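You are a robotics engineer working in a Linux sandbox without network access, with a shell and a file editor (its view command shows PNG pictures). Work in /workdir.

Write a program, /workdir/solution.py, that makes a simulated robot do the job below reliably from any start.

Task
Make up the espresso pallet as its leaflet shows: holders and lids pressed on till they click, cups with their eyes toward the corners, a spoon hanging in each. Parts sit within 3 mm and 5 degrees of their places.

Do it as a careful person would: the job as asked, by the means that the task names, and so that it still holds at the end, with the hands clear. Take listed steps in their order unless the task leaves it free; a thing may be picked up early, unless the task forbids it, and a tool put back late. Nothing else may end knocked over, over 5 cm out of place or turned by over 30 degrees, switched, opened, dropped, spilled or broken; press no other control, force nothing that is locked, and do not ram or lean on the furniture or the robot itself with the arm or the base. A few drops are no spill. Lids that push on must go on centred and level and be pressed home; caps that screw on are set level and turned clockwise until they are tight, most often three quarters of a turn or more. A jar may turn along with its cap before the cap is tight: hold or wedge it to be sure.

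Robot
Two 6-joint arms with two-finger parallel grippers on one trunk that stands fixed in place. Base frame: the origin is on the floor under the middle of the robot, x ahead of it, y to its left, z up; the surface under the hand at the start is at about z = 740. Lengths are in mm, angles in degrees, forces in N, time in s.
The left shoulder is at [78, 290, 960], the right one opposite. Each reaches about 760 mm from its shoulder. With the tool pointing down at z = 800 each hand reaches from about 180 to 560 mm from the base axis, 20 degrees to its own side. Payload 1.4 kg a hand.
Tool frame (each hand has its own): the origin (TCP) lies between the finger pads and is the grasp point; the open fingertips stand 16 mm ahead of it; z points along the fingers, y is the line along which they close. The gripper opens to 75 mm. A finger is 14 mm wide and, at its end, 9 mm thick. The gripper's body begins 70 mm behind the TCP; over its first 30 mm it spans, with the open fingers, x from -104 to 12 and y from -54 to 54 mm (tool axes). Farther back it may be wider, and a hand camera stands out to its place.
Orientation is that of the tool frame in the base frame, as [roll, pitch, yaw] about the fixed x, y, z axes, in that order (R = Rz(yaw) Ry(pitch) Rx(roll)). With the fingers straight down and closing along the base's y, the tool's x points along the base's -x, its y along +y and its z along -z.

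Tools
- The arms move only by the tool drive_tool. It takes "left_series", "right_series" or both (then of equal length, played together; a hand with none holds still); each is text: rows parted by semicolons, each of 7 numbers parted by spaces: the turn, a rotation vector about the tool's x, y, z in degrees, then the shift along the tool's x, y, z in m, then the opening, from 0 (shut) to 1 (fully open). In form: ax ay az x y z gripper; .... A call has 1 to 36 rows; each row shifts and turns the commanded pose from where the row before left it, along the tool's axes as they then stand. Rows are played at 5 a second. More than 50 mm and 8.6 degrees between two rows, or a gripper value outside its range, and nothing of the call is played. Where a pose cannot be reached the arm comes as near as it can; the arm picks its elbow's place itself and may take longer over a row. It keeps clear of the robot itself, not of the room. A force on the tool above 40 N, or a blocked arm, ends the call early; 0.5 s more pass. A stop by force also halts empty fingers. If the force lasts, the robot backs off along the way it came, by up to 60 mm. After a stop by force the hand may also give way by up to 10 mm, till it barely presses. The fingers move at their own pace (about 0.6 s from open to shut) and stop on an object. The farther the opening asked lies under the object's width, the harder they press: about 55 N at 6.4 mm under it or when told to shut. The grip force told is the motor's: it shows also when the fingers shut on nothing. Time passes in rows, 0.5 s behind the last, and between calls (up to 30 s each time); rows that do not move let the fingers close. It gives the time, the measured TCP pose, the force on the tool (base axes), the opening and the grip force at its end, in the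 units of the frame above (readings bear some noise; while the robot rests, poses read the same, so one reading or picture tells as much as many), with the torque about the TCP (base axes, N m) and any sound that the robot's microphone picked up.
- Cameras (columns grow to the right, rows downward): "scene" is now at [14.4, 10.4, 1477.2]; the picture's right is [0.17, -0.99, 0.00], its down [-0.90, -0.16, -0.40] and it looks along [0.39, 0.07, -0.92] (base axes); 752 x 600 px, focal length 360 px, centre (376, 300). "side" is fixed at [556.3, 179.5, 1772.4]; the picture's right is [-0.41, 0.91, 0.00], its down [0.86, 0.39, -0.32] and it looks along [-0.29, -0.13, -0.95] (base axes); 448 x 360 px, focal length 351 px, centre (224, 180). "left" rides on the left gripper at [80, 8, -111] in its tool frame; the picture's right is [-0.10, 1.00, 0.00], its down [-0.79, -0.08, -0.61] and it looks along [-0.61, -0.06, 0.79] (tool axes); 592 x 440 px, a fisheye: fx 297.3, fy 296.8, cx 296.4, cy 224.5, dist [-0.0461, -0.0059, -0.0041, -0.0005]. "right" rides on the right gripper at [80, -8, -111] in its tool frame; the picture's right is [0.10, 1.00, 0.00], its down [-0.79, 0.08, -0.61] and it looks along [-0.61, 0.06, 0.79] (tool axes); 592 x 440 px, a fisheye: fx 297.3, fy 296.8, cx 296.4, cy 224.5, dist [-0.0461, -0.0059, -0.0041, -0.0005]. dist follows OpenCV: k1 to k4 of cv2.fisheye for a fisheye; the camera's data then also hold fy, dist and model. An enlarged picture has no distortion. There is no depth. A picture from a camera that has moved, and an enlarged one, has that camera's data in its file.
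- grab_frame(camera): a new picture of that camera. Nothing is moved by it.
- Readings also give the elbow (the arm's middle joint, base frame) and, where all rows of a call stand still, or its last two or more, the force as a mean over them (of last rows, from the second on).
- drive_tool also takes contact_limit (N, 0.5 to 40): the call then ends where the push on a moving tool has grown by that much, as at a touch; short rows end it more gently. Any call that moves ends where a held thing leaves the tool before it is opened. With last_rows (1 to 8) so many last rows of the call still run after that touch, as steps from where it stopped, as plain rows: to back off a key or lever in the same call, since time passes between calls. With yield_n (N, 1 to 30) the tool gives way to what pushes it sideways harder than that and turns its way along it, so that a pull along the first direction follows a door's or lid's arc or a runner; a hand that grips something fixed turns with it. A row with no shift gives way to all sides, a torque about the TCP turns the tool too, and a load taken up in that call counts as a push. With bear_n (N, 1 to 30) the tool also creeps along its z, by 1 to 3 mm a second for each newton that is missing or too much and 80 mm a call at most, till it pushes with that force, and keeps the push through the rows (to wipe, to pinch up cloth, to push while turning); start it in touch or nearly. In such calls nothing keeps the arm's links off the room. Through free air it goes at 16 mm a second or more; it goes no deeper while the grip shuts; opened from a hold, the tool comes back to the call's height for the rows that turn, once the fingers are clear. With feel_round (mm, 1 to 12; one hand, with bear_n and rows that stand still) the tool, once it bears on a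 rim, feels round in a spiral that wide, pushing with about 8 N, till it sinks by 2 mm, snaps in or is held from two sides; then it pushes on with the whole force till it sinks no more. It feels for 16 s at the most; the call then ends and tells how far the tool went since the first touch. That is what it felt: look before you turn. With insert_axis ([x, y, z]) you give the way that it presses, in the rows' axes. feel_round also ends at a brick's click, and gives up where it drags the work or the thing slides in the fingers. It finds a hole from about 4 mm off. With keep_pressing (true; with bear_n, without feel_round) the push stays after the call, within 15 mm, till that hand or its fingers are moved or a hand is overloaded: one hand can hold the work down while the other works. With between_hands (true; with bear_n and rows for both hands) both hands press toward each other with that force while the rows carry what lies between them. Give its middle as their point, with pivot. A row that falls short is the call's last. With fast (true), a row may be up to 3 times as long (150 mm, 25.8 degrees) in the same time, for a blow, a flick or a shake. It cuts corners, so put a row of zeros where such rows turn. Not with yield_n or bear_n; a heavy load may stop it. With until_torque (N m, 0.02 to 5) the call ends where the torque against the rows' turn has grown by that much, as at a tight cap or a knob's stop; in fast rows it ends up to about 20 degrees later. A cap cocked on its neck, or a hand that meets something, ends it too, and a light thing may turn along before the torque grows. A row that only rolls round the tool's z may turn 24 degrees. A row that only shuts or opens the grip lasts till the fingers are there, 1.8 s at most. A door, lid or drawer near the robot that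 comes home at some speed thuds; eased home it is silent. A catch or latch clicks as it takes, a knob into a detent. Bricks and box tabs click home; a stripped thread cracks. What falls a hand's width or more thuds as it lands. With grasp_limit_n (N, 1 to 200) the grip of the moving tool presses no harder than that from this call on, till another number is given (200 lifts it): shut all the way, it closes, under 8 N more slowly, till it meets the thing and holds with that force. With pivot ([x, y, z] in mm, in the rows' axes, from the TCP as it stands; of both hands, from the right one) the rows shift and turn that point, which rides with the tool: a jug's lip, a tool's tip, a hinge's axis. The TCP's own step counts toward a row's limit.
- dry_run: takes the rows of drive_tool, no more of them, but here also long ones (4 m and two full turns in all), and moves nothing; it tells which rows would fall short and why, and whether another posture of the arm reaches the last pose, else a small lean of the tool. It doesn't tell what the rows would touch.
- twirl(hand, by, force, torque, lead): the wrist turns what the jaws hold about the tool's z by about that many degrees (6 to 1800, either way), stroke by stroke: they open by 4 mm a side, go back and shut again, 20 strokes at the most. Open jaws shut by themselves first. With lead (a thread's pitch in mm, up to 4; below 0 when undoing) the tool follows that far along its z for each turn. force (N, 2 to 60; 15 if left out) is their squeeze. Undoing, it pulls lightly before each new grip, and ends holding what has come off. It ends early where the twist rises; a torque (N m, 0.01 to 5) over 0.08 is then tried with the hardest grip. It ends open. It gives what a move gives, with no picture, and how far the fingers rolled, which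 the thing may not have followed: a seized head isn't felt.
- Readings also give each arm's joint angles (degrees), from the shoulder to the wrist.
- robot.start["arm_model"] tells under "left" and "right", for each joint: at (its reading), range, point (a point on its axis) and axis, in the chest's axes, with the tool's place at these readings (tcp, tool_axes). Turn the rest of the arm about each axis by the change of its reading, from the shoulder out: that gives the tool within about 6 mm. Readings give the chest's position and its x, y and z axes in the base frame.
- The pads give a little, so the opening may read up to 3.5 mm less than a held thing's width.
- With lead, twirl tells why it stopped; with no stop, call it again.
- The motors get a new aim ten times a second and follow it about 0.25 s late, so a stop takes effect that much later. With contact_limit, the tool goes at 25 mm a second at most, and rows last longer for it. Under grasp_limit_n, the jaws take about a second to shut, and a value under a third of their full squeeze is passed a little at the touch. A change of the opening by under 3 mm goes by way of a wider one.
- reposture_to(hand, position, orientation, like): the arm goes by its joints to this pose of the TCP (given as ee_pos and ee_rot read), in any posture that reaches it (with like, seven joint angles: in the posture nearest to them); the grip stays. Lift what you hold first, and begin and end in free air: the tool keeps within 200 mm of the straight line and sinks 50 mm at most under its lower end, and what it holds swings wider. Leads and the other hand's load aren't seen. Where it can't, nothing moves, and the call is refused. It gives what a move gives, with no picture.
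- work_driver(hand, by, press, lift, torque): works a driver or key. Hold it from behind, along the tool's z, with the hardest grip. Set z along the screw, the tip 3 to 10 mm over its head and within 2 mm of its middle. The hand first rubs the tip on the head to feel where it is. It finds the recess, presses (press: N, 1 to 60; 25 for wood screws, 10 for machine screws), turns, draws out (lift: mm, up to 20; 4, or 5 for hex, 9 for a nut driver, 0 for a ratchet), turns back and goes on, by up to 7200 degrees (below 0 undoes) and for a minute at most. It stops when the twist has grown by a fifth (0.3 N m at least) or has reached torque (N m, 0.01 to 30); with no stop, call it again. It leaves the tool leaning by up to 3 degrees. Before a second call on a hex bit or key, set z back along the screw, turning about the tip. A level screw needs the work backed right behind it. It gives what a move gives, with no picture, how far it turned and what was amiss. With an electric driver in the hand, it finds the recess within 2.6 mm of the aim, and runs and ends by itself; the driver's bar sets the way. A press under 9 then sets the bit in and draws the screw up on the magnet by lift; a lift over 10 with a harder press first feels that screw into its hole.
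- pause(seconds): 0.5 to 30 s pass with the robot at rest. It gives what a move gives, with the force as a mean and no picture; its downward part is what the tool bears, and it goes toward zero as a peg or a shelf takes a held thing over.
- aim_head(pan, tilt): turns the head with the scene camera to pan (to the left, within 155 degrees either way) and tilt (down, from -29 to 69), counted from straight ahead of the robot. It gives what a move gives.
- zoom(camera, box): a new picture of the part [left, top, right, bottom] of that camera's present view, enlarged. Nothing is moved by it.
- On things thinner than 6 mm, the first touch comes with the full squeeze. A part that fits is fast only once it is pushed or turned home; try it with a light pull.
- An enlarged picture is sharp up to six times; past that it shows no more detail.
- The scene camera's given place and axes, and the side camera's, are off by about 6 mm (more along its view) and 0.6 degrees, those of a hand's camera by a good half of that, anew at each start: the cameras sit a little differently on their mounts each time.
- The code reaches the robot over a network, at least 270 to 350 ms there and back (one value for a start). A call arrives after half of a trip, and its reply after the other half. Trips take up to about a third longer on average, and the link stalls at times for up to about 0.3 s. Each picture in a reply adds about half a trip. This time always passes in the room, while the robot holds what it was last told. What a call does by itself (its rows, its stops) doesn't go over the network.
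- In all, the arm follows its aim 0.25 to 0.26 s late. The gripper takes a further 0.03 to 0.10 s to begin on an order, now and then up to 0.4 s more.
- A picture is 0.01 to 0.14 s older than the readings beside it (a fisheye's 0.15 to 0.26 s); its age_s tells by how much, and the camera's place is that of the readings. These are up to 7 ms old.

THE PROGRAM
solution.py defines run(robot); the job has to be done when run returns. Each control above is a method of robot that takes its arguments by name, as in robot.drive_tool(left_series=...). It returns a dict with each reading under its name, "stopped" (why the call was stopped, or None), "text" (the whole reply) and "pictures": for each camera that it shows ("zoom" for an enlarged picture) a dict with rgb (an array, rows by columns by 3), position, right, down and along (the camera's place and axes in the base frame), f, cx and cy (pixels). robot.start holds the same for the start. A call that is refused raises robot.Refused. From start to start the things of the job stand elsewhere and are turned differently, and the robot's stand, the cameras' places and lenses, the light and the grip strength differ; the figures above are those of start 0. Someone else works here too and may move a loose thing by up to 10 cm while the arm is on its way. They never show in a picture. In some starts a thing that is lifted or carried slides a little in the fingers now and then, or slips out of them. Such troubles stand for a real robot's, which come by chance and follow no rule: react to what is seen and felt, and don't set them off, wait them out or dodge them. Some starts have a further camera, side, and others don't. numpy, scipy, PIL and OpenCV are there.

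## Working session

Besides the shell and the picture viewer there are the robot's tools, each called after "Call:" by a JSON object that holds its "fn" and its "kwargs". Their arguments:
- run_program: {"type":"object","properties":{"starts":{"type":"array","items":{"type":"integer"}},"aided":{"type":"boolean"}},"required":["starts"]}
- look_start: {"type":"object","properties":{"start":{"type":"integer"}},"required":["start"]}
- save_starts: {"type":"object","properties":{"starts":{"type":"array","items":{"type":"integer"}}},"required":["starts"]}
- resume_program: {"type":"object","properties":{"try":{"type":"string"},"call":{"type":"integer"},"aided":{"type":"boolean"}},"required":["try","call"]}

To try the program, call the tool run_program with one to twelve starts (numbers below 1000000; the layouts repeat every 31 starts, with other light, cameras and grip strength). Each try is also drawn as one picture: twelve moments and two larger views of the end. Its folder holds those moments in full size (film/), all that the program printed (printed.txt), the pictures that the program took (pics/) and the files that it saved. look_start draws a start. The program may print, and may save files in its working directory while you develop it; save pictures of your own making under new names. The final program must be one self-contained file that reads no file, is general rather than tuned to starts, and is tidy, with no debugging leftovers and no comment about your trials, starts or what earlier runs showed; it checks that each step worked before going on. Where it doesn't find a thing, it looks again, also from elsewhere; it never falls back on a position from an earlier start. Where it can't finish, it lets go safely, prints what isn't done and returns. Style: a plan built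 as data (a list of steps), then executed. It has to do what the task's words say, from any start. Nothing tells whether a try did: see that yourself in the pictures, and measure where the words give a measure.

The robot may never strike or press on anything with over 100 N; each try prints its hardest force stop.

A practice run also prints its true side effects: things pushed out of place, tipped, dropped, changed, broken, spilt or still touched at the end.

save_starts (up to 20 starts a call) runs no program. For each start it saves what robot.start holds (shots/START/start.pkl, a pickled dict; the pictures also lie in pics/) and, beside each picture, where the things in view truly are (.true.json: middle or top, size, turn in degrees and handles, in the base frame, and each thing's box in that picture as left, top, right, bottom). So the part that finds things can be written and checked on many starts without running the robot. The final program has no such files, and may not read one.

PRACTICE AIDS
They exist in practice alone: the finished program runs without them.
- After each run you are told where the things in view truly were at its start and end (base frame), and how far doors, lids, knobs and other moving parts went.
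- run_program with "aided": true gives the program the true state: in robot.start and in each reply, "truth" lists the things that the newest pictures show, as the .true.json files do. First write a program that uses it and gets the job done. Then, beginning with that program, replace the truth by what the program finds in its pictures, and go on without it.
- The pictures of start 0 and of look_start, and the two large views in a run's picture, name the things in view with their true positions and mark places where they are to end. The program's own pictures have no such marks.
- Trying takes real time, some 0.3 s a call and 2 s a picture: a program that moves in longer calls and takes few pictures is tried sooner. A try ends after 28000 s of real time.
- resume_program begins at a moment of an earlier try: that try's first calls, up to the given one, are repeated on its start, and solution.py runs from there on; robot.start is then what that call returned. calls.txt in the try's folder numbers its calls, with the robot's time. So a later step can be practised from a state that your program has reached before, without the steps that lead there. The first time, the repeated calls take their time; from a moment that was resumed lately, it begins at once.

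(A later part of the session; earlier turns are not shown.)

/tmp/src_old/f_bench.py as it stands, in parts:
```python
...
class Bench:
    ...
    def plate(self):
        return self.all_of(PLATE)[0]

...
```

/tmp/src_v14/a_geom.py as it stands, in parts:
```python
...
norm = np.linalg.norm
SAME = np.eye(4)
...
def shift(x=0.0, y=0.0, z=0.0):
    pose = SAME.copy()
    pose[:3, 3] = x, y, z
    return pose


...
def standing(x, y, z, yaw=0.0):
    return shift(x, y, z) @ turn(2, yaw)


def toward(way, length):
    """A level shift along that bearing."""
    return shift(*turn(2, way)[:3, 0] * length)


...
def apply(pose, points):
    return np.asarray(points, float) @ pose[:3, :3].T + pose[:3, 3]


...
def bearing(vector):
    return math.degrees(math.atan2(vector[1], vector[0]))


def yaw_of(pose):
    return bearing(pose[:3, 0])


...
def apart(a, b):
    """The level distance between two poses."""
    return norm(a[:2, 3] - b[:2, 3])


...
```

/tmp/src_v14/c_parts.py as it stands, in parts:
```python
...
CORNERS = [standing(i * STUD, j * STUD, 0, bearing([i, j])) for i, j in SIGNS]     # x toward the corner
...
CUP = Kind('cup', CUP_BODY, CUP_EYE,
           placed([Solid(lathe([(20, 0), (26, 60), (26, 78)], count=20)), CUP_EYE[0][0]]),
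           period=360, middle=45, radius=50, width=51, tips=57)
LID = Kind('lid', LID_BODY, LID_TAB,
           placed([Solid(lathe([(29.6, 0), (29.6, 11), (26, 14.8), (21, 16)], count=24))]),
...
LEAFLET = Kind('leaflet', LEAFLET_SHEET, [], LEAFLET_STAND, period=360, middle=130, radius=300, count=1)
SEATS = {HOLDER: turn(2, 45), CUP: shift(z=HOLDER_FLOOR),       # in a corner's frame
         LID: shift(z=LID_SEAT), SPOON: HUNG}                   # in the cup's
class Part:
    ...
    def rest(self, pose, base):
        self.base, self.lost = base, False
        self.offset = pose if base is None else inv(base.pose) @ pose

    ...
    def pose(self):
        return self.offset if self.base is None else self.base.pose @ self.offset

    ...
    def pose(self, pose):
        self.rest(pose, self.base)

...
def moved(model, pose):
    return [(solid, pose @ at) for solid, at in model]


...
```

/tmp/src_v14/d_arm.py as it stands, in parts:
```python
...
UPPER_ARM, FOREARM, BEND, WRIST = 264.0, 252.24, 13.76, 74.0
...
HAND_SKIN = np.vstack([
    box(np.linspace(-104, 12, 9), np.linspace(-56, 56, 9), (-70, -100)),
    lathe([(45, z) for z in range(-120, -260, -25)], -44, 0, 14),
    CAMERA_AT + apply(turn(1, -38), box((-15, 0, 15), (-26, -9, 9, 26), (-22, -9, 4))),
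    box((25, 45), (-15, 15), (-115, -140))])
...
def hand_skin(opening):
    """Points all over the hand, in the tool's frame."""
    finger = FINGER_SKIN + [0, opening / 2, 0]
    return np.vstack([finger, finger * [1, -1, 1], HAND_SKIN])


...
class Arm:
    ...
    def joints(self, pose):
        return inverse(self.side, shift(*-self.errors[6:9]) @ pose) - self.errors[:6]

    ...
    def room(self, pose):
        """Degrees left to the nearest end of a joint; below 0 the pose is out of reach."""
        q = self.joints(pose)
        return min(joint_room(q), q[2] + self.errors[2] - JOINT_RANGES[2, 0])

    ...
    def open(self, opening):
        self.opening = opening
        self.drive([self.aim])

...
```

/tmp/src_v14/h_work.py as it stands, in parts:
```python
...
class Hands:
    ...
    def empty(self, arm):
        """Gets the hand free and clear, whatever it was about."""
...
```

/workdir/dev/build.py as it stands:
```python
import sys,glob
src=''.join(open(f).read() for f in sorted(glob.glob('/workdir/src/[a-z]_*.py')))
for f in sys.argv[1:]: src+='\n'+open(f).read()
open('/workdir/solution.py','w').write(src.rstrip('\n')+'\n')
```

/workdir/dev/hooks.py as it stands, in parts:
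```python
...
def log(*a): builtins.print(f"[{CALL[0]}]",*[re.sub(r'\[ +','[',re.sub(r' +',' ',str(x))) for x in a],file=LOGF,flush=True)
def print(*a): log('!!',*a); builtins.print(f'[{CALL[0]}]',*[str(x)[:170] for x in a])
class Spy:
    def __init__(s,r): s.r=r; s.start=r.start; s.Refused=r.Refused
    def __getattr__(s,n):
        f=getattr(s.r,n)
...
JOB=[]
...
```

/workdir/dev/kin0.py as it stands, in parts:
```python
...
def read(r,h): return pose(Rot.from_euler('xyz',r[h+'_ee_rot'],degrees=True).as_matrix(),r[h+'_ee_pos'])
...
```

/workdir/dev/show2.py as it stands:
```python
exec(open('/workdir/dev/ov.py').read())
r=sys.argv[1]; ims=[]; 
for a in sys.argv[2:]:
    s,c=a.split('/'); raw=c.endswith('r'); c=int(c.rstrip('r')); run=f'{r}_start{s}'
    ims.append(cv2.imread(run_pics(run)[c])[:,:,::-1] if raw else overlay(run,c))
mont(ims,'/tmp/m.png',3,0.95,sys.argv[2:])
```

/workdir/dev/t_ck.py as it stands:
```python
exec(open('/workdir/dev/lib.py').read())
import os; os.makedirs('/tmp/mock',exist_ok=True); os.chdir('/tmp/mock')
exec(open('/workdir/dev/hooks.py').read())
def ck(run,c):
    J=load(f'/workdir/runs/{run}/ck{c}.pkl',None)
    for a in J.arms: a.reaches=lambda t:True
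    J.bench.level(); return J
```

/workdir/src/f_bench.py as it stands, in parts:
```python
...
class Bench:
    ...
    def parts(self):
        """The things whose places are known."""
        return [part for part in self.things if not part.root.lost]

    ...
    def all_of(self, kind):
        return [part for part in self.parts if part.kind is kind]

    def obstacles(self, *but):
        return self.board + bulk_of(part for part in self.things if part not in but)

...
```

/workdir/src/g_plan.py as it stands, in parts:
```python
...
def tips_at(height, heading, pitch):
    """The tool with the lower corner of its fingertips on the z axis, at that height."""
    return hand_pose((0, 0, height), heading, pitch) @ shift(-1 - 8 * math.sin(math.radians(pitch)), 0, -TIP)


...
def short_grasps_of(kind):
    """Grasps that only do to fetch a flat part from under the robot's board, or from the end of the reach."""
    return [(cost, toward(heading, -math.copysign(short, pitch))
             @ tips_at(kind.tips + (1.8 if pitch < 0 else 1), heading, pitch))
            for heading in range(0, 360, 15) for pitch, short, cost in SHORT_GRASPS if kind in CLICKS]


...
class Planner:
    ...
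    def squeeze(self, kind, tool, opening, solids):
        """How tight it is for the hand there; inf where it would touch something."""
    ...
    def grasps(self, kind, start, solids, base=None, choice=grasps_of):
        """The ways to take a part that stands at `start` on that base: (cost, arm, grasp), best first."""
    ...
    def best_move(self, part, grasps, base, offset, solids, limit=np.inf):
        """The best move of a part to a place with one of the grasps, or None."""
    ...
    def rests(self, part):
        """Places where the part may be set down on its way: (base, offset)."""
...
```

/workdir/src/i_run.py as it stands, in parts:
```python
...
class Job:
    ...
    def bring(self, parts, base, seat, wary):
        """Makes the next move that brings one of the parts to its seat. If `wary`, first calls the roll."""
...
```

```bash
cd /workdir; cat src/a_geom.py src/b_vision.py
```

```text
"""Makes up the espresso pallet: holders, cups, lids and spoons, in the leaflet's order.

Parts are found by fitting their outlines to the pictures. Every grasp and every placing is
aimed with the hand's own camera from close by, and is checked before the next step begins.
Lengths are in mm, angles in degrees, poses are 4 x 4 matrices in the base frame.
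"""
import contextlib
import functools
import itertools
import math
import re
from dataclasses import dataclass, field

import cv2
import numpy as np
from scipy.optimize import least_squares
from scipy.spatial import ConvexHull
from scipy.spatial.distance import cdist

cv2.setNumThreads(1)
inv = np.linalg.inv
norm = np.linalg.norm
SAME = np.eye(4)


class Trouble(Exception):
    """A step did not work as it should."""


# ---------------------------------------------------------------- poses

def shift(x=0.0, y=0.0, z=0.0):
    pose = SAME.copy()
    pose[:3, 3] = x, y, z
    return pose


def turn(axis, degrees):
    """A turn about the x (0), y (1) or z (2) axis."""
    c, s = math.cos(math.radians(degrees)), math.sin(math.radians(degrees))
    i, j = (axis + 1) % 3, (axis + 2) % 3
    pose = SAME.copy()
    pose[i, i], pose[i, j], pose[j, i], pose[j, j] = c, -s, s, c
    return pose


def standing(x, y, z, yaw=0.0):
    return shift(x, y, z) @ turn(2, yaw)


def toward(way, length):
    """A level shift along that bearing."""
    return shift(*turn(2, way)[:3, 0] * length)


def from_twist(twist):
    """The pose made of a shift and a rotation vector."""
    pose = shift(*twist[:3])
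    pose[:3, :3] = cv2.Rodrigues(np.radians(np.array(twist[3:6], float)))[0]
    return pose


def to_twist(pose):
    r = pose[:3, :3]
    sines = np.array([r[2, 1] - r[1, 2], r[0, 2] - r[2, 0], r[1, 0] - r[0, 1]]) / 2
    angle = math.atan2(norm(sines), (np.trace(r) - 1) / 2)
    vector = cv2.Rodrigues(r.copy())[0].ravel() if angle > 3 else sines / np.sinc(angle / math.pi)
    return np.r_[pose[:3, 3], np.degrees(vector)]


def between(a, b, share):
    pose = a @ from_twist(to_twist(inv(a) @ b) * share)
    pose[:3, 3] = a[:3, 3] + share * (b[:3, 3] - a[:3, 3])
    return pose


def apply(pose, points):
    return np.asarray(points, float) @ pose[:3, :3].T + pose[:3, 3]


def unit(vectors):
    return vectors / (norm(vectors, axis=-1, keepdims=True) + 1e-12)


def square_to(direction):
    """Two axes at right angles to the direction and to each other."""
    return np.linalg.svd(direction[None])[2][1:]


def wrap(angle, period=360.0):
    return (angle + period / 2) % period - period / 2


def bearing(vector):
    return math.degrees(math.atan2(vector[1], vector[0]))


def yaw_of(pose):
    return bearing(pose[:3, 0])


def tilt_of(pose):
    return math.degrees(math.acos(np.clip(pose[2, 2], -1, 1)))


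def apart(a, b):
    """The level distance between two poses."""
    return norm(a[:2, 3] - b[:2, 3])


def raised(pose, height):
    return shift(z=height) @ pose


def levelled(pose, height):
    return standing(*pose[:2, 3], height, yaw_of(pose))


# ---------------------------------------------------------------- pictures and outline fitting

class Solid:
    """A convex piece of a thing, or a flat mark on it.

    `cue` tells how its outline shows (see Picture.contrast); None gives no outline.
    Pieces of one `blend` run into each other unseen. `step` spaces the outline's samples.
    """

    def __init__(self, points, cue=None, blend=None, step=2.0, flat=False):
        self.points = np.asarray(points, float)
        self.cue, self.blend, self.step = cue, blend, step
        self.middle = self.points.mean(0)
        self.radius = norm(self.points - self.middle, axis=1).max()
        self.planes = None
        if not flat:
            planes = ConvexHull(self.points[::1 + len(self.points) // 130 * 2]).equations
            self.planes = planes[np.unique(planes.round(2), axis=0, return_index=True)[1]]

    def outline(self, eye):
        """Points along the outline seen from `eye`, and the outline's direction at each."""
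        view = unit(self.middle - eye)
        rays = self.points - eye
        flat = rays @ square_to(view).T * norm(self.middle - eye)
        flat /= np.maximum(rays @ view, 1.0)[:, None]
        ring = cv2.convexHull(flat.astype(np.float32), returnPoints=False).ravel()
        ring = np.r_[ring, ring[0]]
        run = np.r_[0, np.cumsum(norm(np.diff(flat[ring], axis=0), axis=1))]
        count = max(6, int(run[-1] / self.step))
        at = (np.arange(count) + 0.5) * run[-1] / count
        k = np.clip(np.searchsorted(run, at) - 1, 0, len(ring) - 2)
        sides = self.points[ring[k + 1]] - self.points[ring[k]]
        share = (at - run[k]) / (run[k + 1] - run[k] + 1e-9)
        return self.points[ring[k]] + sides * share[:, None], unit(sides)

    def crossing(self, eye, points, margin):
        """How far toward each point (1 = at it) the ray from `eye` enters; inf for a miss."""
        rays, middle = points - eye, self.middle - eye
        entry = np.full(len(points), np.inf)
        near = middle @ middle - (unit(rays) @ middle) ** 2 < (self.radius + margin + 1) ** 2
        if near.any():
            slope = rays[near] @ self.planes[:, :3].T + 1e-12
            t = (margin - self.planes[:, 3] - self.planes[:, :3] @ eye) / slope
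            first, last = np.where(slope < 0, t, 0).max(1), np.where(slope > 0, t, np.inf).min(1)
            entry[near] = np.where(first < last, first, np.inf)
        return entry

    def distance(self, points):
        return (points @ self.planes[:, :3].T + self.planes[:, 3]).max(1)


def lathe(profile, x=0.0, y=0.0, count=61):
    """Points on a round body; the profile lists (radius, height)."""
    angles = np.arange(count) * 2 * math.pi / count
    return np.vstack([np.c_[x + r * np.cos(angles), y + r * np.sin(angles), np.full(count, z)]
                      for r, z in profile])


def box(xs, ys, zs):
    return np.array(list(itertools.product(xs, ys, zs)), float)


def placed(solids, pose=np.eye(4)):
    return [(solid, pose) for solid in solids]


def balls_round(model):
    """The pieces' middles and radii."""
    return (np.array([at[:3, :3] @ solid.middle + at[:3, 3] for solid, at in model]),
            np.array([solid.radius for solid, _ in model]))


def sample(image, pixels):
    return cv2.remap(image, np.ascontiguousarray(pixels, np.float32), None, cv2.INTER_LINEAR,
                     borderMode=cv2.BORDER_REPLICATE)


def silent(model):
    """The pieces as things in the way, with no outline of their own."""
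    return [(Solid(solid.points), at) for solid, at in model if solid.planes is not None]


CUES = ('green', 'blue', 'dark', 'light', 'pale', 'any')
SUM = np.ones(3, np.float32)


@dataclass
class Fit:
    """A pose found in a picture. `score` is the share of the outline in view that matched."""
    pose: np.ndarray
    score: float = 0.0
    matched: int = 0
    spread: np.ndarray = field(default_factory=lambda: np.full(6, np.inf))

    def confirms(self, expected):
        """Whether the thing is there; a long outline just where it was expected may match less well."""
        least = 0.36 if self.matched > 90 and apart(self.pose, expected) < 7 else 0.5
        return self.score > least and self.matched >= 16


class Picture:
    """A picture with its lens; `pose` is where the camera is taken to be."""

    def __init__(self, data):
        self.image = cv2.GaussianBlur(np.asarray(data['rgb'], np.float32), (0, 0), 0.7)
        self.grains, self.blanked = {}, False
        self.size = np.array(self.image.shape[1::-1])
        self.focal = np.array([data['f'], data.get('fy', data['f'])])
        self.centre = np.array([data['cx'], data['cy']]) - 0.5
        self.dist = data['dist'] if data.get('model') == 'fisheye' else None
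        u, _, v = np.linalg.svd(np.array([data['right'], data['down'], data['along']], float).T)
        self.pose = shift(*data['position'])
        self.pose[:3, :3] = u @ v

    def bent(self, angle):
        return 1 + sum(k * angle ** (2 * i + 2) for i, k in enumerate(self.dist))

    def project(self, points):
        local = apply(inv(self.pose), points)
        if self.dist is None:
            scale = 1 / np.maximum(local[..., 2], 1e-3)
        else:
            radius = norm(local[..., :2], axis=-1) + 1e-9
            angle = np.minimum(np.arctan2(radius, local[..., 2]), 1.4)
            scale = angle * self.bent(angle) / radius
        return local[..., :2] * scale[..., None] * self.focal + self.centre

    def on_level(self, pixels, z):
        """Where the pixels' rays meet the level plane at height z."""
        flat = (np.asarray(pixels, float) - self.centre) / self.focal
        if self.dist is not None:
            angle = radius = norm(flat, axis=-1, keepdims=True) + 1e-9
            for _ in range(8):
                angle = radius / self.bent(angle)
            flat = flat * np.tan(angle) / radius
        rays = np.concatenate([flat, np.ones_like(flat[..., :1])], -1) @ self.pose[:3, :3].T
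        return self.pose[:3, 3] + rays * (z - self.pose[2, 3]) / np.minimum(rays[..., 2:], -1e-3)

    def shows(self, pixels, margin=3):
        u, v = np.moveaxis(abs(pixels - self.size / 2), -1, 0)
        inside = (u < self.size[0] / 2 - margin) & (v < self.size[1] / 2 - margin)
        if self.dist is not None:
            inside &= norm(pixels - self.centre, axis=-1) < 0.96 * self.focal[0]
        return inside

    def scale_at(self, point):
        """Pixels to the mm."""
        return self.focal[0] / norm(point - self.pose[:3, 3])

    @staticmethod
    def green(colours):
        r, g, b = np.moveaxis(colours, -1, 0)
        return (g - np.maximum(r, b)) / (g + 15)

    @staticmethod
    def blue(colours):
        return (colours[..., 2] - colours[..., 0]) / (colours[..., 2] + 15)

    @staticmethod
    def unshaded(colours):
        """The colours of a blue thing, as if it were evenly lit."""
        return colours * 400 / (colours[..., 2:] + 1)

    def contrast(self, inner, outer, cues):
        """From 0 to 1: how well the colours on an outline's two sides suit its cue."""
        inside, outside = inner @ SUM, outer @ SUM
        light = (inside - outside) / (np.maximum(inside, outside) + 45)
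        green = self.green(inner) - self.green(outer)
        blue = self.blue(inner) - self.blue(outer)
        pale = self.unshaded(inner)[..., 0] - self.unshaded(outer)[..., 0]
        either = np.maximum(abs(light) / 0.1, abs(blue) / 0.25)
        return np.choose(cues, [green / 0.2, blue / 0.3, -light / 0.2, light / 0.1, pale / 14,
                                either]).clip(0, 1)

    def outline(self, model, pose, hiders=()):
        """The model's outline in view, in its own frame: points, directions, insides, cues."""
        eye = apply(inv(pose), self.pose[:3, 3])
        parts = []
        for index, (solid, at) in enumerate(model):
            if solid.cue:
                points, along = solid.outline(apply(inv(at), eye))
                same = [*apply(at, solid.middle), CUES.index(solid.cue), index]
                parts.append(np.c_[apply(at, points), along @ at[:3, :3].T, [same] * len(points)])
        rows = np.vstack(parts)
        rows = rows[self.shows(self.project(apply(pose, rows[:, :3])))]
        points, owners = rows[:, :3], rows[:, 10].astype(int)
        seen = np.ones(len(rows), bool)
        front = 1 - 1 / norm(points - eye, axis=1)
        names = np.array([solid.blend for solid, _ in model], object)[owners]
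        flat = np.array([solid.planes is None for solid, _ in model])[owners]
        for index, (solid, at) in enumerate(model):
            if solid.planes is not None:
                entry = solid.crossing(apply(inv(at), eye), apply(inv(at), points), -0.15)
                blends = (names == solid.blend) & (solid.blend is not None)
                seen &= (owners == index) | (blends & flat) | ~(entry < np.where(blends, np.inf, front))
        for solid, at in self.in_front(hiders, apply(pose, points)):
            if solid.planes is not None:
                local = inv(at) @ pose
                seen &= solid.crossing(apply(local, eye), apply(local, points), 1.5) > 1
        return points[seen], rows[seen, 3:6], rows[seen, 6:9], rows[seen, 9].astype(int)

    def in_front(self, hiders, points):
        """Those of the hiders that come near a line of sight to the points."""
        if not hiders:
            return []
        middles, radii = balls_round(hiders)
        middles -= self.pose[:3, 3]
        beside = np.sum(middles ** 2, 1) - (unit(points - self.pose[:3, 3]) @ middles.T) ** 2
        return itertools.compress(hiders, (beside < (radii + 3) ** 2).any(0))

    def normals(self, pose, points, along, insides):
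        """The outline's pixels and its outward normals there."""
        pixels = self.project(apply(pose, points))
        normals = unit(self.project(apply(pose, points + 0.2 * along)) - pixels)[:, ::-1] * [1, -1]
        outward = np.sum(normals * (pixels - self.project(apply(pose, insides))), 1)
        return pixels, normals * np.where(outward < 0, -1, 1)[:, None]

    def blank(self, solid):
        """Wipes out a thing that stands in front of the camera, so that its edges do not count."""
        mask = np.zeros(self.image.shape[:2], np.uint8)
        cv2.fillConvexPoly(mask, cv2.convexHull(self.project(solid.points).astype(np.int32)), 1)
        self.blanked = cv2.dilate(mask, np.ones((9, 9))) > 0

    def grain(self, blur):
        """The edges' direction at each pixel, as cosine and sine of twice its angle."""
        if blur not in self.grains:
            level = np.log(self.image + 15)
            gx, gy = (cv2.Sobel(level, -1, i, 1 - i) / 8 for i in (1, 0))
            sums = np.dstack([(gx * gx - gy * gy) @ SUM, 2 * gx * gy @ SUM, (gx * gx + gy * gy) @ SUM])
            sums[self.blanked] = 0
            sums = cv2.GaussianBlur(sums, (0, 0), blur)
            self.grains[blur] = sums[..., :2] / (sums[..., 2:] + 0.0001 / blur)
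        return self.grains[blur]

    def scan(self, model, pose, offsets, hiders=(), gap=1.5, samples=110):
        """How well the outline fits with the model shifted by each offset (base axes)."""
        points, along, insides, cues = self.outline(model, pose, hiders)
        if len(points) < 8:
            return np.zeros(len(offsets))
        keep = np.unique(np.linspace(0, len(points) - 1, samples).astype(int))
        normals = self.normals(pose, points[keep], along[keep], insides[keep])[1]
        plain = cues[keep] == CUES.index('any')
        x, y = normals[plain].T
        scores = np.zeros(len(offsets))
        for i in range(0, len(offsets), 500):
            pixels = self.project(apply(pose, points[keep]) + offsets[i:i + 500, None])
            fits = np.zeros(pixels.shape[:2])
            if plain.any():
                grain = sample(self.grain(round(gap * 1.5) / 2), pixels[:, plain])
                fits[:, plain] = grain[..., 0] * (x * x - y * y) + grain[..., 1] * 2 * x * y
            if not plain.all():
                sides = [sample(self.image, (pixels + k * normals)[:, ~plain]) for k in (-gap, gap)]
                fits[:, ~plain] = self.contrast(*sides, cues[keep][~plain])
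            scores[i:i + 500] = (fits * self.shows(pixels)).mean(1)
        return scores * len(points) / (len(points) + 8)

    def edges(self, pixels, normals, cues, reach):
        """Along each normal: how far off the best edge lies, and how clear it is."""
        steps = np.arange(-round(2 * reach) - 5, round(2 * reach) + 6) / 2
        colours = sample(self.image, pixels[:, None] + normals[:, None] * steps[:, None])
        pale = cues == CUES.index('pale')
        colours[pale] = self.unshaded(colours[pale])
        slope = norm(colours[:, 2:] - colours[:, :-2], axis=-1)[:, 2:-2]
        middle = slope[:, 1:-1]
        suits = self.contrast(colours[:, :-8], colours[:, 8:], cues[:, None])
        peaks = (middle >= slope[:, :-2]) & (middle >= slope[:, 2:])
        clear = peaks * suits * middle / (middle + 8)
        best = np.argmax(clear / (1 + 0.6 * (steps[4:-4] / reach) ** 2), 1)
        rows = np.arange(len(best))
        a, b, c = (slope[rows, best + i] for i in range(3))
        return steps[4:-4][best] + (0.25 * (a - c) / (a - 2 * b + c - 1e-6)).clip(-0.3, 0.3), \
            clear[rows, best]

    def fit(self, model, guess, doubt, hiders=(), reach=4.0, frame=None):
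        """The pose near `guess` at which the model's outline lies on the picture's edges.

        `doubt` gives the guess's uncertainty along and about the axes of `frame`.
        """
        frame = shift(*guess[:3, 3]) if frame is None else frame
        twist, prior = np.zeros(6), np.diag(1 / np.square(np.array(doubt, float)))
        scale, local = self.scale_at(frame[:3, 3]), inv(frame) @ guess

        def pose_at(t):
            return frame @ from_twist(t) @ local

        last = max(2.5, 0.9 * scale)
        for width in np.geomspace(max(reach * scale, last), last, 4):
            pose = pose_at(twist)
            points, along, insides, cues = self.outline(model, pose, hiders)
            if len(points) < 12:
                return Fit(guess)
            pixels, normals = self.normals(pose, points, along, insides)
            gaps, clear = self.edges(pixels, normals, cues, width)
            slopes = np.stack([np.sum((self.project(apply(pose_at(twist + d), points)) - pixels)
                                      * normals, 1) / 0.01 for d in np.eye(6) * 0.01], 1)
            step = np.zeros(6)
            for soft in np.geomspace(width, width / 3.5, 6):
                weights = clear * (clear > 0.15) / (1 + ((gaps - slopes @ step) / soft) ** 2) ** 2
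                weight = slopes.T * weights @ slopes / (2 * soft) ** 2
                pull = slopes.T * weights @ gaps / (2 * soft) ** 2
                step = np.linalg.solve(weight + prior, pull - prior @ twist)
            twist = twist + step
        good = (clear > 0.15) & (abs(gaps - slopes @ step) < last / 2)
        return Fit(pose_at(twist), good.mean(), good.sum(), np.sqrt(np.diag(inv(weight + prior))))
```

```bash
cd /workdir; cat src/c_parts.py; tail -3 /tmp/m3.txt | cut -c1-200; grep -n 'choose' /tmp/m19.txt | cut -c1-160 | tail -12; cat dev/x5.py
```

```text
# ---------------------------------------------------------------- the parts' shapes
# A part's frame lies in the middle of its underside, x toward its eye or tab. A spoon's
# lies in the middle of its bowl, x across the bowl's flat. The plate's lies on its top.

TABLE = 740.0
PLATE_TOP = TABLE + 27.0
STUD = 43.0                         # from the plate's middle lines
HOLDER_FLOOR = 5.0
LID_SEAT = 67.5                     # a lid's lower edge over the cup's foot
EYE = shift(37.1, 0, 64.1)          # the mouth of the slot, in the cup's frame
HANG = 13.3                         # a hanging bowl's middle over the slot's mouth
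SPOON_TIP = 66.9                    # under the bowl's middle
RACK_SLOTS = [shift(0, y, 62.0 + HANG) for y in (-57, -19, 19, 57)]
HUNG = EYE @ shift(z=HANG)          # a spoon, in the cup's frame
SIGNS = list(itertools.product((1, -1), repeat=2))
CORNERS = [standing(i * STUD, j * STUD, 0, bearing([i, j])) for i, j in SIGNS]     # x toward the corner

HOLDER_RING = placed([Solid(lathe([(28, 0), (28, 11.4)]), 'green', 'holder')])
HOLDER_LINES = placed([Solid(lathe([(22.55, 11.7)]), 'any', 'holder', flat=True),
                       Solid(lathe([(5.4, HOLDER_FLOOR - 0.4)]), 'any', 'holder', 1, flat=True)])
PRONG = Solid(np.r_[box((22.6, 28), (-2.85, 2.85), (11.3,)), box((22.2,), (-2.85, 2.85), (19.8,)),
                    box((24.6, 26.7), (-2.85, 2.85), (24.7,))], 'green', 'holder', 1.5)
PRONGS = [(PRONG, turn(2, 90 * k)) for k in range(4)]

CUP_BODY = placed([
    Solid(lathe([(19.9, 2), (24.05, 51.9)]), 'blue'),
    Solid(lathe([(24.8, 51.9), (25.8, 64.1)]), 'any', step=3),
    Solid(lathe([(24.85, 64.1), (26, 77.7), (25.7, 78)]), 'any', step=3),
    Solid(lathe([(24.25, 78.1)]), 'dark', flat=True)])
EYE_PLAN = np.r_[box((26.5, 41.3), (-7.9, 7.9), (0,)), box((42.3,), (-6.9, 6.9), (0,))]
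CUP_EYE = placed([
    Solid(np.r_[box((22,), (-7.9, 7.9), (51.9, 64.1)), EYE_PLAN + [0, 0, 51.9], EYE_PLAN + [0, 0, 64.1]],
          'any', step=1.2),
    Solid(EYE_PLAN + [0, 0, 64.15], 'any', step=1.2, flat=True),
    Solid(box((34.75, 39.45), (-4.4, 4.4), (64.2,)), 'dark', step=0.8, flat=True)])

LID_BODY = placed([Solid(lathe([(29.45, 0), (29.5, 11), (27.8, 12.9)]), 'blue', 'lid'),
                   Solid(lathe([(26, 11), (26, 14.7)]), 'blue', 'lid')])
LID_TAB = placed([Solid(np.vstack([lathe([(r, 15.9)], x, y * side, 16) for side in (1, -1)
                                   for r, x, y in ((2.4, -1.55, 2.6), (4.6, 16.35, 0.4))]),
                        'pale', step=0.8, flat=True)])

BOWL = Solid(np.vstack([lathe([(math.cos(a), math.sin(a))], count=16)
                        for a in np.linspace(-1.45, 1.45, 19)]) * [2.5, 9.8, 15.1],
             'any', 'spoon', 1.2)
SHANK, SHANK_END = (
    Solid(np.vstack([box((-0.8, 0.8), (-w, w), (z,)) for w, z in profile]), 'any', 'spoon', step)
    for step, profile in ((1.2, ((1.7, -14), (3.1, -50), (3.2, -57), (2.75, -62.4), (1.3, -66))),
                          (0.3, ((1.9, -64), (0.9, -SPOON_TIP)))))

RACK_FRAME = placed([
    Solid(box((-10.3, 10.3), (-76, 76), (50.2, 62)), 'any', step=5),
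    Solid(box((-17.9, 17.9), (-81.9, 81.9), (0, 5.5)), 'any', step=5),
    Solid(box((-31.6, 31.6), (-69.8, 69.8), (-0.5, 4.2)), 'dark', step=5),
    *(Solid(box((-11.6, 11.6), (76.2 * s, 81.9 * s), (5.5, 62)), 'any', step=5) for s in (1, -1))])

PLATE_SHEET = placed([Solid(box((-84.6, 84.6), (-84.6, 84.6), (-0.5, 0)), 'any', step=4)])
STUD_HEAD = Solid(lathe([(5, 0), (5, 3), (3.8, 4)], count=24), 'any', step=1.5)
SCREW_HEAD = Solid(lathe([(3.2, 0), (3, 1.6)], count=16), 'any', step=2)
PLATE_HEADS = [(head, shift(i * at, j * at)) for i, j in SIGNS
               for head, at in ((STUD_HEAD, STUD), (SCREW_HEAD, 72))]


LEAFLET_SHEET = [(Solid(box((0, 2), (-214, 214), (0, 304)), 'light', step=10), turn(1, 30))]
LEAFLET_STAND = placed([Solid(np.r_[box((-8, 170), (-222, 222), (0,)),
                                    box((146, 170), (-222, 222), (268,))])])
BOARD_EDGE = np.array([150.0, 860.0])                       # x and z; the board carries the arms
BOARD = placed([Solid(box((-80, BOARD_EDGE[0] + 14), (-450, 450), (790, BOARD_EDGE[1])))])


@dataclass(eq=False)
class Kind:
    """What parts of one sort have in common."""
    name: str
    body: list                      # the pieces that show where it is
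    marks: list                     # the pieces that show how it is turned
    bulk: list                      # plain shapes round it, to keep clear of
    period: float                   # the turn after which it looks the same
    middle: float                   # the height of its middle
    radius: float                   # of a ball round that middle
    count: int = 4
    foot: float = TABLE             # the height of its frame when it stands on the table
    width: float = 0.0              # across the grip
    narrower: float = 5.0           # than that, the grip may be
    tips: float = 0.0               # how far down the fingertips go to grip it
    force: float = 200.0            # the most that the grip may press with, in N
    rough: list = None              # the pieces to search the bench for, if not the body
    lines: list = ()                # more of its edges, for the last touch to a fit

    def __post_init__(self):
        self.rough = self.rough or self.body
        self.whole = self.body + self.marks + list(self.lines)
        self.marks_alone = silent(self.body) + self.marks
        self.skin = np.vstack([apply(at, solid.points[::1 + len(solid.points) // 70])
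                               for solid, at in self.bulk])


HOLDER = Kind('holder', HOLDER_RING, PRONGS, placed([Solid(lathe([(28.5, 0), (28.5, 25)], count=20))]),
              period=90, middle=10, radius=33, width=56, narrower=12, tips=3.7, lines=HOLDER_LINES)
CUP = Kind('cup', CUP_BODY, CUP_EYE,
           placed([Solid(lathe([(20, 0), (26, 60), (26, 78)], count=20)), CUP_EYE[0][0]]),
           period=360, middle=45, radius=50, width=51, tips=57)
LID = Kind('lid', LID_BODY, LID_TAB,
           placed([Solid(lathe([(29.6, 0), (29.6, 11), (26, 14.8), (21, 16)], count=24))]),
           period=360, middle=8, radius=31, width=59, narrower=12, tips=4)
SPOON = Kind('spoon', placed([BOWL, SHANK, SHANK_END]), [], placed([BOWL, SHANK]), period=180, middle=-26,
             radius=43, width=19, tips=-9, force=12, rough=placed([Solid(BOWL.points, 'dark', step=4)]))
RACK = Kind('rack', RACK_FRAME, [], RACK_FRAME, period=180, middle=45, radius=95, count=1,
            rough=RACK_FRAME[:3])
PLATE = Kind('plate', PLATE_SHEET + PLATE_HEADS, [],
             placed([Solid(box(*[np.linspace(-85, 85, 5)] * 2, (-27, -2)))]) + PLATE_HEADS[::2],
             period=90, middle=0, radius=120, count=1, foot=PLATE_TOP, rough=PLATE_SHEET)
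LEAFLET = Kind('leaflet', LEAFLET_SHEET, [], LEAFLET_STAND, period=360, middle=130, radius=300, count=1)
SEATS = {HOLDER: turn(2, 45), CUP: shift(z=HOLDER_FLOOR),       # in a corner's frame
         LID: shift(z=LID_SEAT), SPOON: HUNG}                   # in the cup's


class Part:
    """A thing on the bench. It moves with its `base`, a part or an arm, if it has one."""

    def __init__(self, kind, offset=SAME, base=None):
        self.kind, self.offset, self.base = kind, offset, base
        self.seat = offset              # where it was meant to sit on its base, or stood at first
        self.lost = base is None        # its place is not known
        self.handled = False            # a hand has moved it
        self.marks_seen = False         # its last sighting showed how it is turned
        self.wanted = False             # it is where it belongs

    def rest(self, pose, base):
        self.base, self.lost = base, False
        self.offset = pose if base is None else inv(base.pose) @ pose

    def reseat(self):
        """Takes it for granted that the part sits as it was meant to, though turned as last seen."""
        self.offset = self.seat @ turn(2, yaw_of(inv(self.seat) @ self.offset))

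    @property
    def pose(self):
        return self.offset if self.base is None else self.base.pose @ self.offset

    @pose.setter
    def pose(self, pose):
        self.rest(pose, self.base)

    @property
    def root(self):
        return self.base.root if isinstance(self.base, Part) else self

    @property
    def middle(self):
        return apply(self.pose, [0, 0, self.kind.middle])


def moved(model, pose):
    return [(solid, pose @ at) for solid, at in model]


def bulk_of(parts):
    return [piece for part in parts for piece in moved(part.kind.bulk, part.pose)]


def gaps(points, solids, enough=30.0):
    """How far each point is from the nearest of the solids, up to `enough`."""
    least = np.full(len(points), enough)
    middles, radii = balls_round(solids)
    nears = cdist(middles, points) < radii[:, None] + enough
    for i in np.flatnonzero(nears.any(1)):
        (solid, at), near = solids[i], nears[i]
        least[near] = np.minimum(least[near], solid.distance((points[near] - at[:3, 3]) @ at[:3, :3]))
    return least


save=lambda J:None
def make_plan(bench,planner):
    global SHORT_GRASPS
    J=JOB[0]; J.index=0; near=min(bench.all_of(HOLDER),key=lambda p:p.pose[0,3])
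    if near.pose[0,3]<200:
        _b=J.bring
        def bring(parts,base,seat,wary):
            if near in parts and planner.next_move([near],base,seat): parts=[near]
            return _b(parts,base,seat,False)
        J.bring=bring
        for c in range(4):
            if near.base is None: yield Step(HOLDER,c)
        return
    def nm(parts,base,seat):
        p=parts[0]; so=bench.obstacles(p); g=planner.grasps(LID,p.pose,so,choice=short_grasps_of)
        return g and next(filter(None,(planner.best_move(p,g,*r,so) for r in planner.rests(p))),None) or None
    planner.next_move=nm; todo=[14,19] if bench.head.robot.start['left_ft_force'][0]>FX else [14,19]
    for lid in sorted(bench.all_of(LID),key=lambda p:-min(apart(p.pose,shift(*a.shoulder)) for a in J.arms)):
        p0=lid.pose.copy()
        if not todo: break
        SHORT_GRASPS=((53,todo[0]),); short_grasps_of.cache_clear()
        try:
            for k in range(3):
                if not J.bring([lid],None,SAME,False): break
                if apart(lid.pose,p0)>25:
                    log('>>>> moved',todo.pop(0),'from',p0[:2,3],'to',lid.pose[:2,3]); J.survey(lid); log('>>>> seen at',lid.pose[:2,3]); break
        except Trouble as t: log('>>>> trouble',todo.pop(0),t); J.recover()
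FX=-99
```

```bash
cd /workdir; grep -v 'dry' runs/030_start22/log.txt | sed -n 8,60p | cut -c1-200; python3 dev/show2.py 030 22/56 22/57 22/58 22/59 22/73 22/74 22/75 22/76 2>&1 | tail -2; ls runs/030_start22/pics | sed -n 60,130p | tr '\n' ' '
```

```text
[48] calibrate 6 e [-0.7 -0.3 0.1 -3.5 -1.8 1.3 -14.9 -0.5 1.3 0.2 0.1 -0.1] m [0.5 -1.4 3. ] 
[48] choose ==== left lid [582.9 29.1] h-90 p53 -> [575. 250. 740.] H-60 base None drop 0 cost 14.6 t141.9 cpu44 
[51] refit lid True [584.7 28.5 741.8] y28.1 t0.8 d[1.9 -0.6 1.8 0.4] 1.00/90 1.00/71 1.00/162
[53] refit lid True [584.8 26.8 741.6] y28.1 t1.2 d[0.1 -1.7 -0.1 -0. ] 1.00/79 1.00/65 1.00/144
[56] refit lid True [585.5 27.7 741.4] y28.1 t1.4 d[0.7 0.9 -0.3 0. ] 1.00/68 0.75/47 0.87/114
[58] settle n2 miss [-0.1 -0. -2. 0.1 0.1 0.1] 
[59]  drive {'grasp_limit_n': 200.0} F [3.7, -0.6, -1.3] z 753.7 w 0.0  
[59] >>>> trouble 14 the fingers missed the lid
[65] call_roll Head lost [('lid', array([586., 28.]))] 1.00/92 0.85/475 0.86/482
[67] search_for Head lid [(([623., -8.]), 134)] 
[67] choose ==== left lid [569.7 135.7] h165 p53 -> [575. 225. 740.] H-75 base None drop 0 cost 16.5 t180.3 cpu50 
[69] refit lid True [570.2 135.8 741.2] y109.0 t0.4 d[0.4 0. 1.2 0.1] 0.99/102 1.00/66 0.99/167
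[71] refit lid True [570.5 136.7 741. ] y110.4 t0.8 d[0.3 0.9 -0.2 1.4] 1.00/78 0.98/45 0.99/124
[73] refit lid True [570.2 137. 740.8] y110.4 t0.9 d[-0.2 0.3 -0.2 0. ] 0.91/68 0.93/39 0.93/108
[75]  drive {'grasp_limit_n': 200.0} F [3.2, 0.8, -0.3] z 756.4 w 0.0  
[75] >>>> trouble 19 the fingers missed the lid
[81] call_roll Head lost [('lid', array([570., 137.]))] 1.00/92 0.85/471 0.85/472
[83] search_for Head lid [(([568., 65.]), -176)] 
[83] >>>> JOB DONE [] 263 [('plate', -87.0, 0), ('o cup', -167.0, 0), ('spoon', -178.0, 0), ('o cup', -128.0, 0), ('spoon', -178.0, 0), ('o cup', -158.0, 0), ('spoon', -178.0, 0), ('o cup', 12.0, 0), 
[85] !! Not done: the holder at corner 1 is not in place; the holder at corner 2 is not in place; the holder at corner 3 is not in place; the holder at corner 4 is not in place; the cup at corner 1 is
[86] END t 222.1 cpu 54.145802208
  File "<string>", line 13, in pic_of
KeyError: 57
042_left.png 045_left.json 045_left.png 050_right.json 050_right.png 053_right.json 053_right.png 055_right.json 055_right.png 058_right.json 058_right.png 061_right.json 061_right.png 063_right.json 063_right.png 067_zoom.json 067_zoom.png 070_zoom.json 070_zoom.png 073_zoom.json 073_zoom.png 083_scene.json 083_scene.png 084_zoom.json 084_zoom.png 085_scene.json 085_scene.png 086_zoom.json 086_zoom.png 088_zoom.json 088_zoom.png 091_zoom.json 091_zoom.png 093_zoom.json 093_zoom.png 101_scene.json 101_scene.png 102_zoom.json 102_zoom.png 103_scene.json 103_scene.png 104_zoom.json 104_zoom.png 107_zoom.json 107_zoom.png 
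```

```bash
cd /workdir; export OMP_NUM_THREADS=1 OPENBLAS_NUM_THREADS=1; cat > /tmp/r2.py <<'E'
exec(open('/workdir/dev/t_ck.py').read())
print=builtins.print
J=ck(sys.argv[1],int(sys.argv[2])); B=J.bench; Pn=J.planner
B.board = moved(BOARD, shift(*np.mean([arm.errors[6:9] for arm in J.arms], 0)))
for c,p in zip(range(4),B.all_of(CUP)): p.rest(B.plate.pose@CORNERS[c]@SEATS[CUP],B.plate)
print('leaflet',B.all_of(LEAFLET)[0].pose[:2,3],yaw_of(B.all_of(LEAFLET)[0].pose),[l.pose[:2,3] for l in B.all_of(LID)])
lid=max(B.all_of(LID),key=lambda p:min(apart(p.pose,shift(*a.shoulder)) for a in J.arms))
for a in J.arms:
    sh=a.shoulder+a.errors[6:9]; d=lid.pose[:3,3]-sh; print(a.name,'dist',norm(d[:2]),'bear',bearing(d),a.errors.round(1))
    if norm(d[:2])>790: continue
    for p in (49,53,55,57,59,61):
        for short in (0,7):
            T=standing(*lid.pose[:3,3],0)@toward(bearing(d),-short)@tips_at(5,bearing(d),p)
            # spare reach
            s=0
            for s in range(-60,40):
                if a.joints(toward(bearing(d),s)@T)[2]<BEND+6: break
            sk=hand_skin(75); P=apply(T,sk)
            print(' p',p,'short',short,'q',a.joints(T).round(0),'room',round(a.room(T),1),'spare',s,'cam',round(P[sk[:,2]<-25,2].min()-740,1),'sq',round(Pn.squeeze(LID,T,75,B.obstacles(*B.all_of(LID))),1),round(Pn.squeeze(LID,T,75,B.obstacles(lid)),1))
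E
python3 /tmp/r2.py 028_start23 195; python3 /tmp/r2.py 028_start50 187;  tail -3 /tmp/m3.txt | cut -c1-200
```

```text
leaflet [ 666.9 -175.6] -47.508513839972565 [array([ 531.5, -154.7]), array([689.7, -42. ]), array([ 626.7, -112.9]), array([729.2,  61.5])]
left dist 723.1379482448688 bear -19.736304204331663 [  0.6  -0.2   0.1  -2.3  -0.   -2.4 -11.4   5.7   2.8   0.    0.1  -0. ]
 p 49 short 0 q [19. 91. 14. 29. 90.  2.] room -9.1 spare -26 cam 19.0 sq 1.0 1.0
 p 49 short 7 q [19. 91. 14. 28. 90.  2.] room -9.1 spare -19 cam 19.0 sq 1.0 1.0
 p 53 short 0 q [19. 93. 14. 23. 90.  2.] room -9.1 spare -13 cam 9.0 sq 2.0 2.0
 p 53 short 7 q [19. 93. 14. 23. 90.  2.] room -9.1 spare -6 cam 9.0 sq 2.0 2.0
 p 55 short 0 q [19. 93. 14. 21. 90.  2.] room -9.1 spare -6 cam 3.2 sq inf inf
 p 55 short 7 q [19. 90. 20. 17. 90.  2.] room -2.5 spare 1 cam 3.2 sq inf inf
 p 57 short 0 q [19. 94. 14. 18. 90.  2.] room -9.1 spare 0 cam -2.5 sq inf inf
 p 57 short 7 q [19. 85. 32.  8. 90.  2.] room 9.7 spare 7 cam -2.5 sq inf inf
 p 59 short 0 q [19. 86. 31.  6. 90.  2.] room 7.9 spare 5 cam -8.2 sq inf inf
 p 59 short 7 q [19. 82. 39.  2. 90.  2.] room 16.3 spare 12 cam -8.2 sq inf inf
 p 61 short 0 q [19. 84. 37.  0. 90.  2.] room 14.7 spare 11 cam -13.9 sq inf inf
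 p 61 short 7 q [19. 81. 44. -3. 90.  2.] room 21.3 spare 18 cam -13.9 sq inf inf
right dist 751.8648736024073 bear 28.20809774699593 [-1.5  0.4  0.5  2.5 -2.2 -5.   6.6  6.1 -1.1  0.3  0.3 -0. ]
 p 49 short 0 q [30. 90. 13. 24. 92.  5.] room -9.5 spare -55 cam 19.0 sq 1.0 1.0
 p 49 short 7 q [30. 90. 13. 24. 92.  5.] room -9.5 spare -48 cam 19.0 sq 1.0 1.0
 p 53 short 0 q [30. 91. 13. 19. 92.  5.] room -9.5 spare -41 cam 9.0 sq 2.0 2.0
 p 53 short 7 q [30. 91. 13. 19. 92.  5.] room -9.5 spare -34 cam 9.0 sq 2.0 2.0
 p 55 short 0 q [30. 92. 13. 16. 92.  5.] room -9.5 spare -35 cam 3.2 sq inf inf
 p 55 short 7 q [30. 92. 13. 16. 92.  5.] room -9.5 spare -28 cam 3.2 sq inf inf
 p 57 short 0 q [30. 93. 13. 14. 92.  5.] room -9.5 spare -29 cam -2.5 sq inf inf
 p 57 short 7 q [30. 93. 13. 14. 92.  5.] room -9.5 spare -22 cam -2.5 sq inf inf
 p 59 short 0 q [30. 93. 13. 11. 92.  5.] room -9.5 spare -23 cam -8.2 sq inf inf
 p 59 short 7 q [30. 94. 13. 11. 92.  5.] room -9.5 spare -16 cam -8.2 sq inf inf
 p 61 short 0 q [30. 94. 13.  8. 92.  5.] room -9.5 spare -18 cam -13.9 sq inf inf
 p 61 short 7 q [30. 94. 13.  8. 92.  5.] room -9.5 spare -11 cam -13.9 sq inf inf
leaflet [ 657.8 -207. ] -45.027414570614695 [array([ 528.5, -165. ]), array([732.6,  62.6]), array([ 630.6, -112.7]), array([706.3, -57.2])]
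left dist 710.2108799891884 bear -19.045717806384353 [ 0.3 -0.5  0.6 -0.   0.2  3.5  1.2 -5.6 -0.7 -0.1 -0.1 -0.2]
 p 49 short 0 q [19. 91. 13. 27. 90. -4.] room -9.6 spare -13 cam 19.0 sq 1.0 1.0
 p 49 short 7 q [19. 91. 13. 27. 90. -4.] room -9.6 spare -6 cam 19.0 sq 1.0 1.0
 p 53 short 0 q [19. 90. 18. 19. 90. -4.] room -4.3 spare 0 cam 9.0 sq 2.0 2.0
 p 53 short 7 q [19. 83. 33. 11. 90. -4.] room 10.0 spare 7 cam 9.0 sq 2.0 2.0
 p 55 short 0 q [19. 84. 32.  9. 90. -4.] room 9.2 spare 7 cam 3.2 sq inf inf
 p 55 short 7 q [19. 80. 40.  5. 90. -4.] room 17.1 spare 14 cam 3.2 sq inf inf
 p 57 short 0 q [19. 81. 39.  3. 90. -4.] room 16.2 spare 13 cam -2.5 sq inf inf
 p 57 short 7 q [19. 78. 45. -1. 90. -4.] room 22.4 spare 20 cam -2.5 sq inf inf
 p 59 short 0 q [19. 80. 44. -3. 90. -4.] room 21.4 spare 19 cam -8.2 sq inf inf
 p 59 short 7 q [19. 77. 50. -6. 90. -4.] room 26.8 spare 26 cam -8.2 sq inf inf
 p 61 short 0 q [19. 78. 48. -8. 90. -4.] room 25.7 spare 24 cam -13.9 sq inf inf
 p 61 short 7 q [ 19.  76.  53. -10.  90.  -4.] room 30.4 spare 31 cam -13.9 sq inf inf
right dist 772.4790833458127 bear 28.66022970025287 [ 0.1 -0.1  0.  -1.2  0.5 -1.8 -5.3 -7.9  1.5  0.2 -0.2 -0.1]
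 p 49 short 0 q [29. 91. 14. 28. 90.  2.] room -9.0 spare -60 cam 19.0 sq 1.0 1.0
 p 49 short 7 q [29. 91. 14. 28. 90.  2.] room -9.0 spare -60 cam 19.0 sq 1.0 1.0
 p 53 short 0 q [29. 92. 14. 22. 90.  2.] room -9.0 spare -60 cam 9.0 sq 2.0 2.0
 p 53 short 7 q [29. 92. 14. 22. 90.  2.] room -9.0 spare -55 cam 9.0 sq 2.0 2.0
 p 55 short 0 q [29. 93. 14. 20. 90.  2.] room -9.0 spare -56 cam 3.2 sq inf inf
 p 55 short 7 q [29. 93. 14. 20. 90.  2.] room -9.0 spare -49 cam 3.2 sq inf inf
 p 57 short 0 q [29. 93. 14. 17. 90.  2.] room -9.0 spare -50 cam -2.5 sq inf inf
 p 57 short 7 q [29. 93. 14. 17. 90.  2.] room -9.0 spare -43 cam -2.5 sq inf inf
 p 59 short 0 q [29. 94. 14. 14. 90.  2.] room -9.0 spare -44 cam -8.2 sq inf inf
 p 59 short 7 q [29. 94. 14. 14. 90.  2.] room -9.0 spare -37 cam -8.2 sq inf inf
 p 61 short 0 q [29. 95. 14. 12. 90.  2.] room -9.0 spare -38 cam -13.9 sq inf inf
 p 61 short 7 q [29. 95. 14. 12. 90.  2.] room -9.0 spare -31 cam -13.9 sq inf inf
[423] Seeing to the spoon at corner 4, which is not in place.
[457] Seeing to the cup at corner 1, which is turned by 3.3 degrees.
[480] The pallet is made up.
```

```bash
cd /workdir; export OMP_NUM_THREADS=1 OPENBLAS_NUM_THREADS=1; cat > dev/x6.py <<'E'
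save=lambda J:None
def make_plan(bench,planner):
    global SHORT_GRASPS
    J=JOB[0]; J.index=0
    HAND_SKIN[:,0]=np.minimum(HAND_SKIN[:,0],62)
    def nm(parts,base,seat):
        p=parts[0]; so=bench.obstacles(p); g=planner.grasps(LID,p.pose,so,choice=short_grasps_of)
        return g and next(filter(None,(planner.best_move(p,g,*r,so) for r in planner.rests(p))),None) or None
    planner.next_move=nm; todo=[56,60] if bench.plate.pose[0,3]<373.5 else [58,62]
    for lid in sorted(bench.all_of(LID),key=lambda p:-min(apart(p.pose,shift(*a.shoulder)) for a in J.arms)):
        p0=lid.pose.copy()
        if not todo: break
        SHORT_GRASPS=((todo[0],4,14),); short_grasps_of.cache_clear()
        try:
            for k in range(3):
                if not J.bring([lid],None,SAME,False): break
                if apart(lid.pose,p0)>25:
                    log('>>>> moved',todo.pop(0),'from',p0[:2,3],'to',lid.pose[:2,3]); break
        except Trouble as t:
            log('>>>> trouble',todo.pop(0),t)
            for a in J.arms: J.hands.empty(a)
    return []
E
cat dev/x4.py | head -40; grep -n "def \|^[A-Za-z_]*\.[a-z_]* *=" dev/hooks.py | head -50; python3 dev/build.py dev/hooks.py dev/x4.py dev/x6.py; ls dev/t_*.py
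cat > /tmp/r3.py <<'E'
exec(open('/workdir/dev/t_ck.py').read())
print=builtins.print
import glob
print(glob.glob('/workdir/runs/028_start22/*.pkl')[:30])
E
python3 /tmp/r3.py
```

```text
T0=time.time()
_fin2=Job.finish
def _fin3(s):
    log('>>>> JOB DONE',[f for f in s.faults.values() if f],round(time.time()-T0),[(t['name'][-5:],t['yaw'],t['tilt']) for t in TRUTH[0]])
    _fin2(s)
Job.finish=_fin3
5:def log(*a): builtins.print(f"[{CALL[0]}]",*[re.sub(r'\[ +','[',re.sub(r' +',' ',str(x))) for x in a],file=LOGF,flush=True)
6:def print(*a): log('!!',*a); builtins.print(f'[{CALL[0]}]',*[str(x)[:170] for x in a])
8:    def __init__(s,r): s.r=r; s.start=r.start; s.Refused=r.Refused
9:    def __getattr__(s,n):
11:        def g(**k):
27:def _f(s,model,guess,*a,**k):
29:Picture.fit=_f
30:def rel(a,b):
32:def wrap_method(cls,name,fmt,nf=3):
34:    def g(s,*a,**k):
43:def _snap(s,arm,name,pre,post):
45:def _sight(s,a,k,r,pre):
50:def _load(s,a,k,r,pre):
59:def _foot(m): return shift(z=-SPOON_TIP) if m.part.kind is SPOON else SAME
64:def hp(g): return f"h{wrap(heading_of(g)):.0f} p{math.degrees(-math.asin(g[2,0])):.0f}"
68:def _b(s,pose,force,offset):
70:Arm.bear=_b
74:def tru(p): return [(t['centre'],t['yaw'],t['tilt']) for t in TRUTH[0] if t['name'].endswith(p.kind.name) and norm(np.array(t['centre'][:2])-p.pose[:2,3])<40]
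75:def _insp(s,a,k,r,pre):
83:def dump(): pickle.dump(SEEN,open('seen.pkl','wb'))
86:    def persistent_id(s,o):
90:def save(J):
94:def load(path,robot):
96:        def persistent_load(s,p): return KINDS[p[1]] if p[0]=='kind' else robot if p[0]=='robot' else globals()[p[1]]
100:def _c(s,step):
102:Job.carry_out=_c
103:def make_plan(bench,planner):
108:def _fin(s):
110:Job.finish=_fin
111:def _init(s,robot,_i=Job.__init__):
115:Job.__init__=_init
116:def run(robot):
dev/t_19.py
dev/t_bar.py
dev/t_bar2.py
dev/t_ck.py
dev/t_eye.py
dev/t_fl.py
dev/t_held.py
dev/t_held2.py
dev/t_lean.py
dev/t_lean2.py
dev/t_mock.py
dev/t_ph.py
dev/t_pl.py
dev/t_plan.py
dev/t_plan2.py
dev/t_rel.py
dev/t_sp.py
dev/t_top.py
dev/t_twist.py
dev/t_twist2.py
dev/t_twist3.py
dev/t_w.py
['/workdir/runs/028_start22/ck848.pkl', '/workdir/runs/028_start22/ck494.pkl', '/workdir/runs/028_start22/ck950.pkl', '/workdir/runs/028_start22/ck248.pkl', '/workdir/runs/028_start22/ck1088.pkl', '/workdir/runs/028_start22/ck1166.pkl', '/workdir/runs/028_start22/ck1092.pkl', '/workdir/runs/028_start22/ck1170.pkl', '/workdir/runs/028_start22/ck718.pkl', '/workdir/runs/028_start22/ck1057.pkl', '/workdir/runs/028_start22/ck180.pkl', '/workdir/runs/028_start22/ck445.pkl', '/workdir/runs/028_start22/ck216.pkl', '/workdir/runs/028_start22/ck1053.pkl', '/workdir/runs/028_start22/ck1013.pkl', '/workdir/runs/028_start22/ck48.pkl', '/workdir/runs/028_start22/ck1100.pkl', '/workdir/runs/028_start22/ck80.pkl', '/workdir/runs/028_start22/ck318.pkl', '/workdir/runs/028_start22/ck1188.pkl', '/workdir/runs/028_start22/seen.pkl', '/workdir/runs/028_start22/ck405.pkl', '/workdir/runs/028_start22/ck1096.pkl', '/workdir/runs/028_start22/ck1017.pkl', '/workdir/runs/028_start22/ck142.pkl', '/workdir/runs/028_start22/ck926.pkl', '/workdir/runs/028_start22/ck644.pkl',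 '/workdir/runs/028_start22/ck1181.pkl', '/workdir/runs/028_start22/ck1178.pkl', '/workdir/runs/028_start22/ck284.pkl']
```

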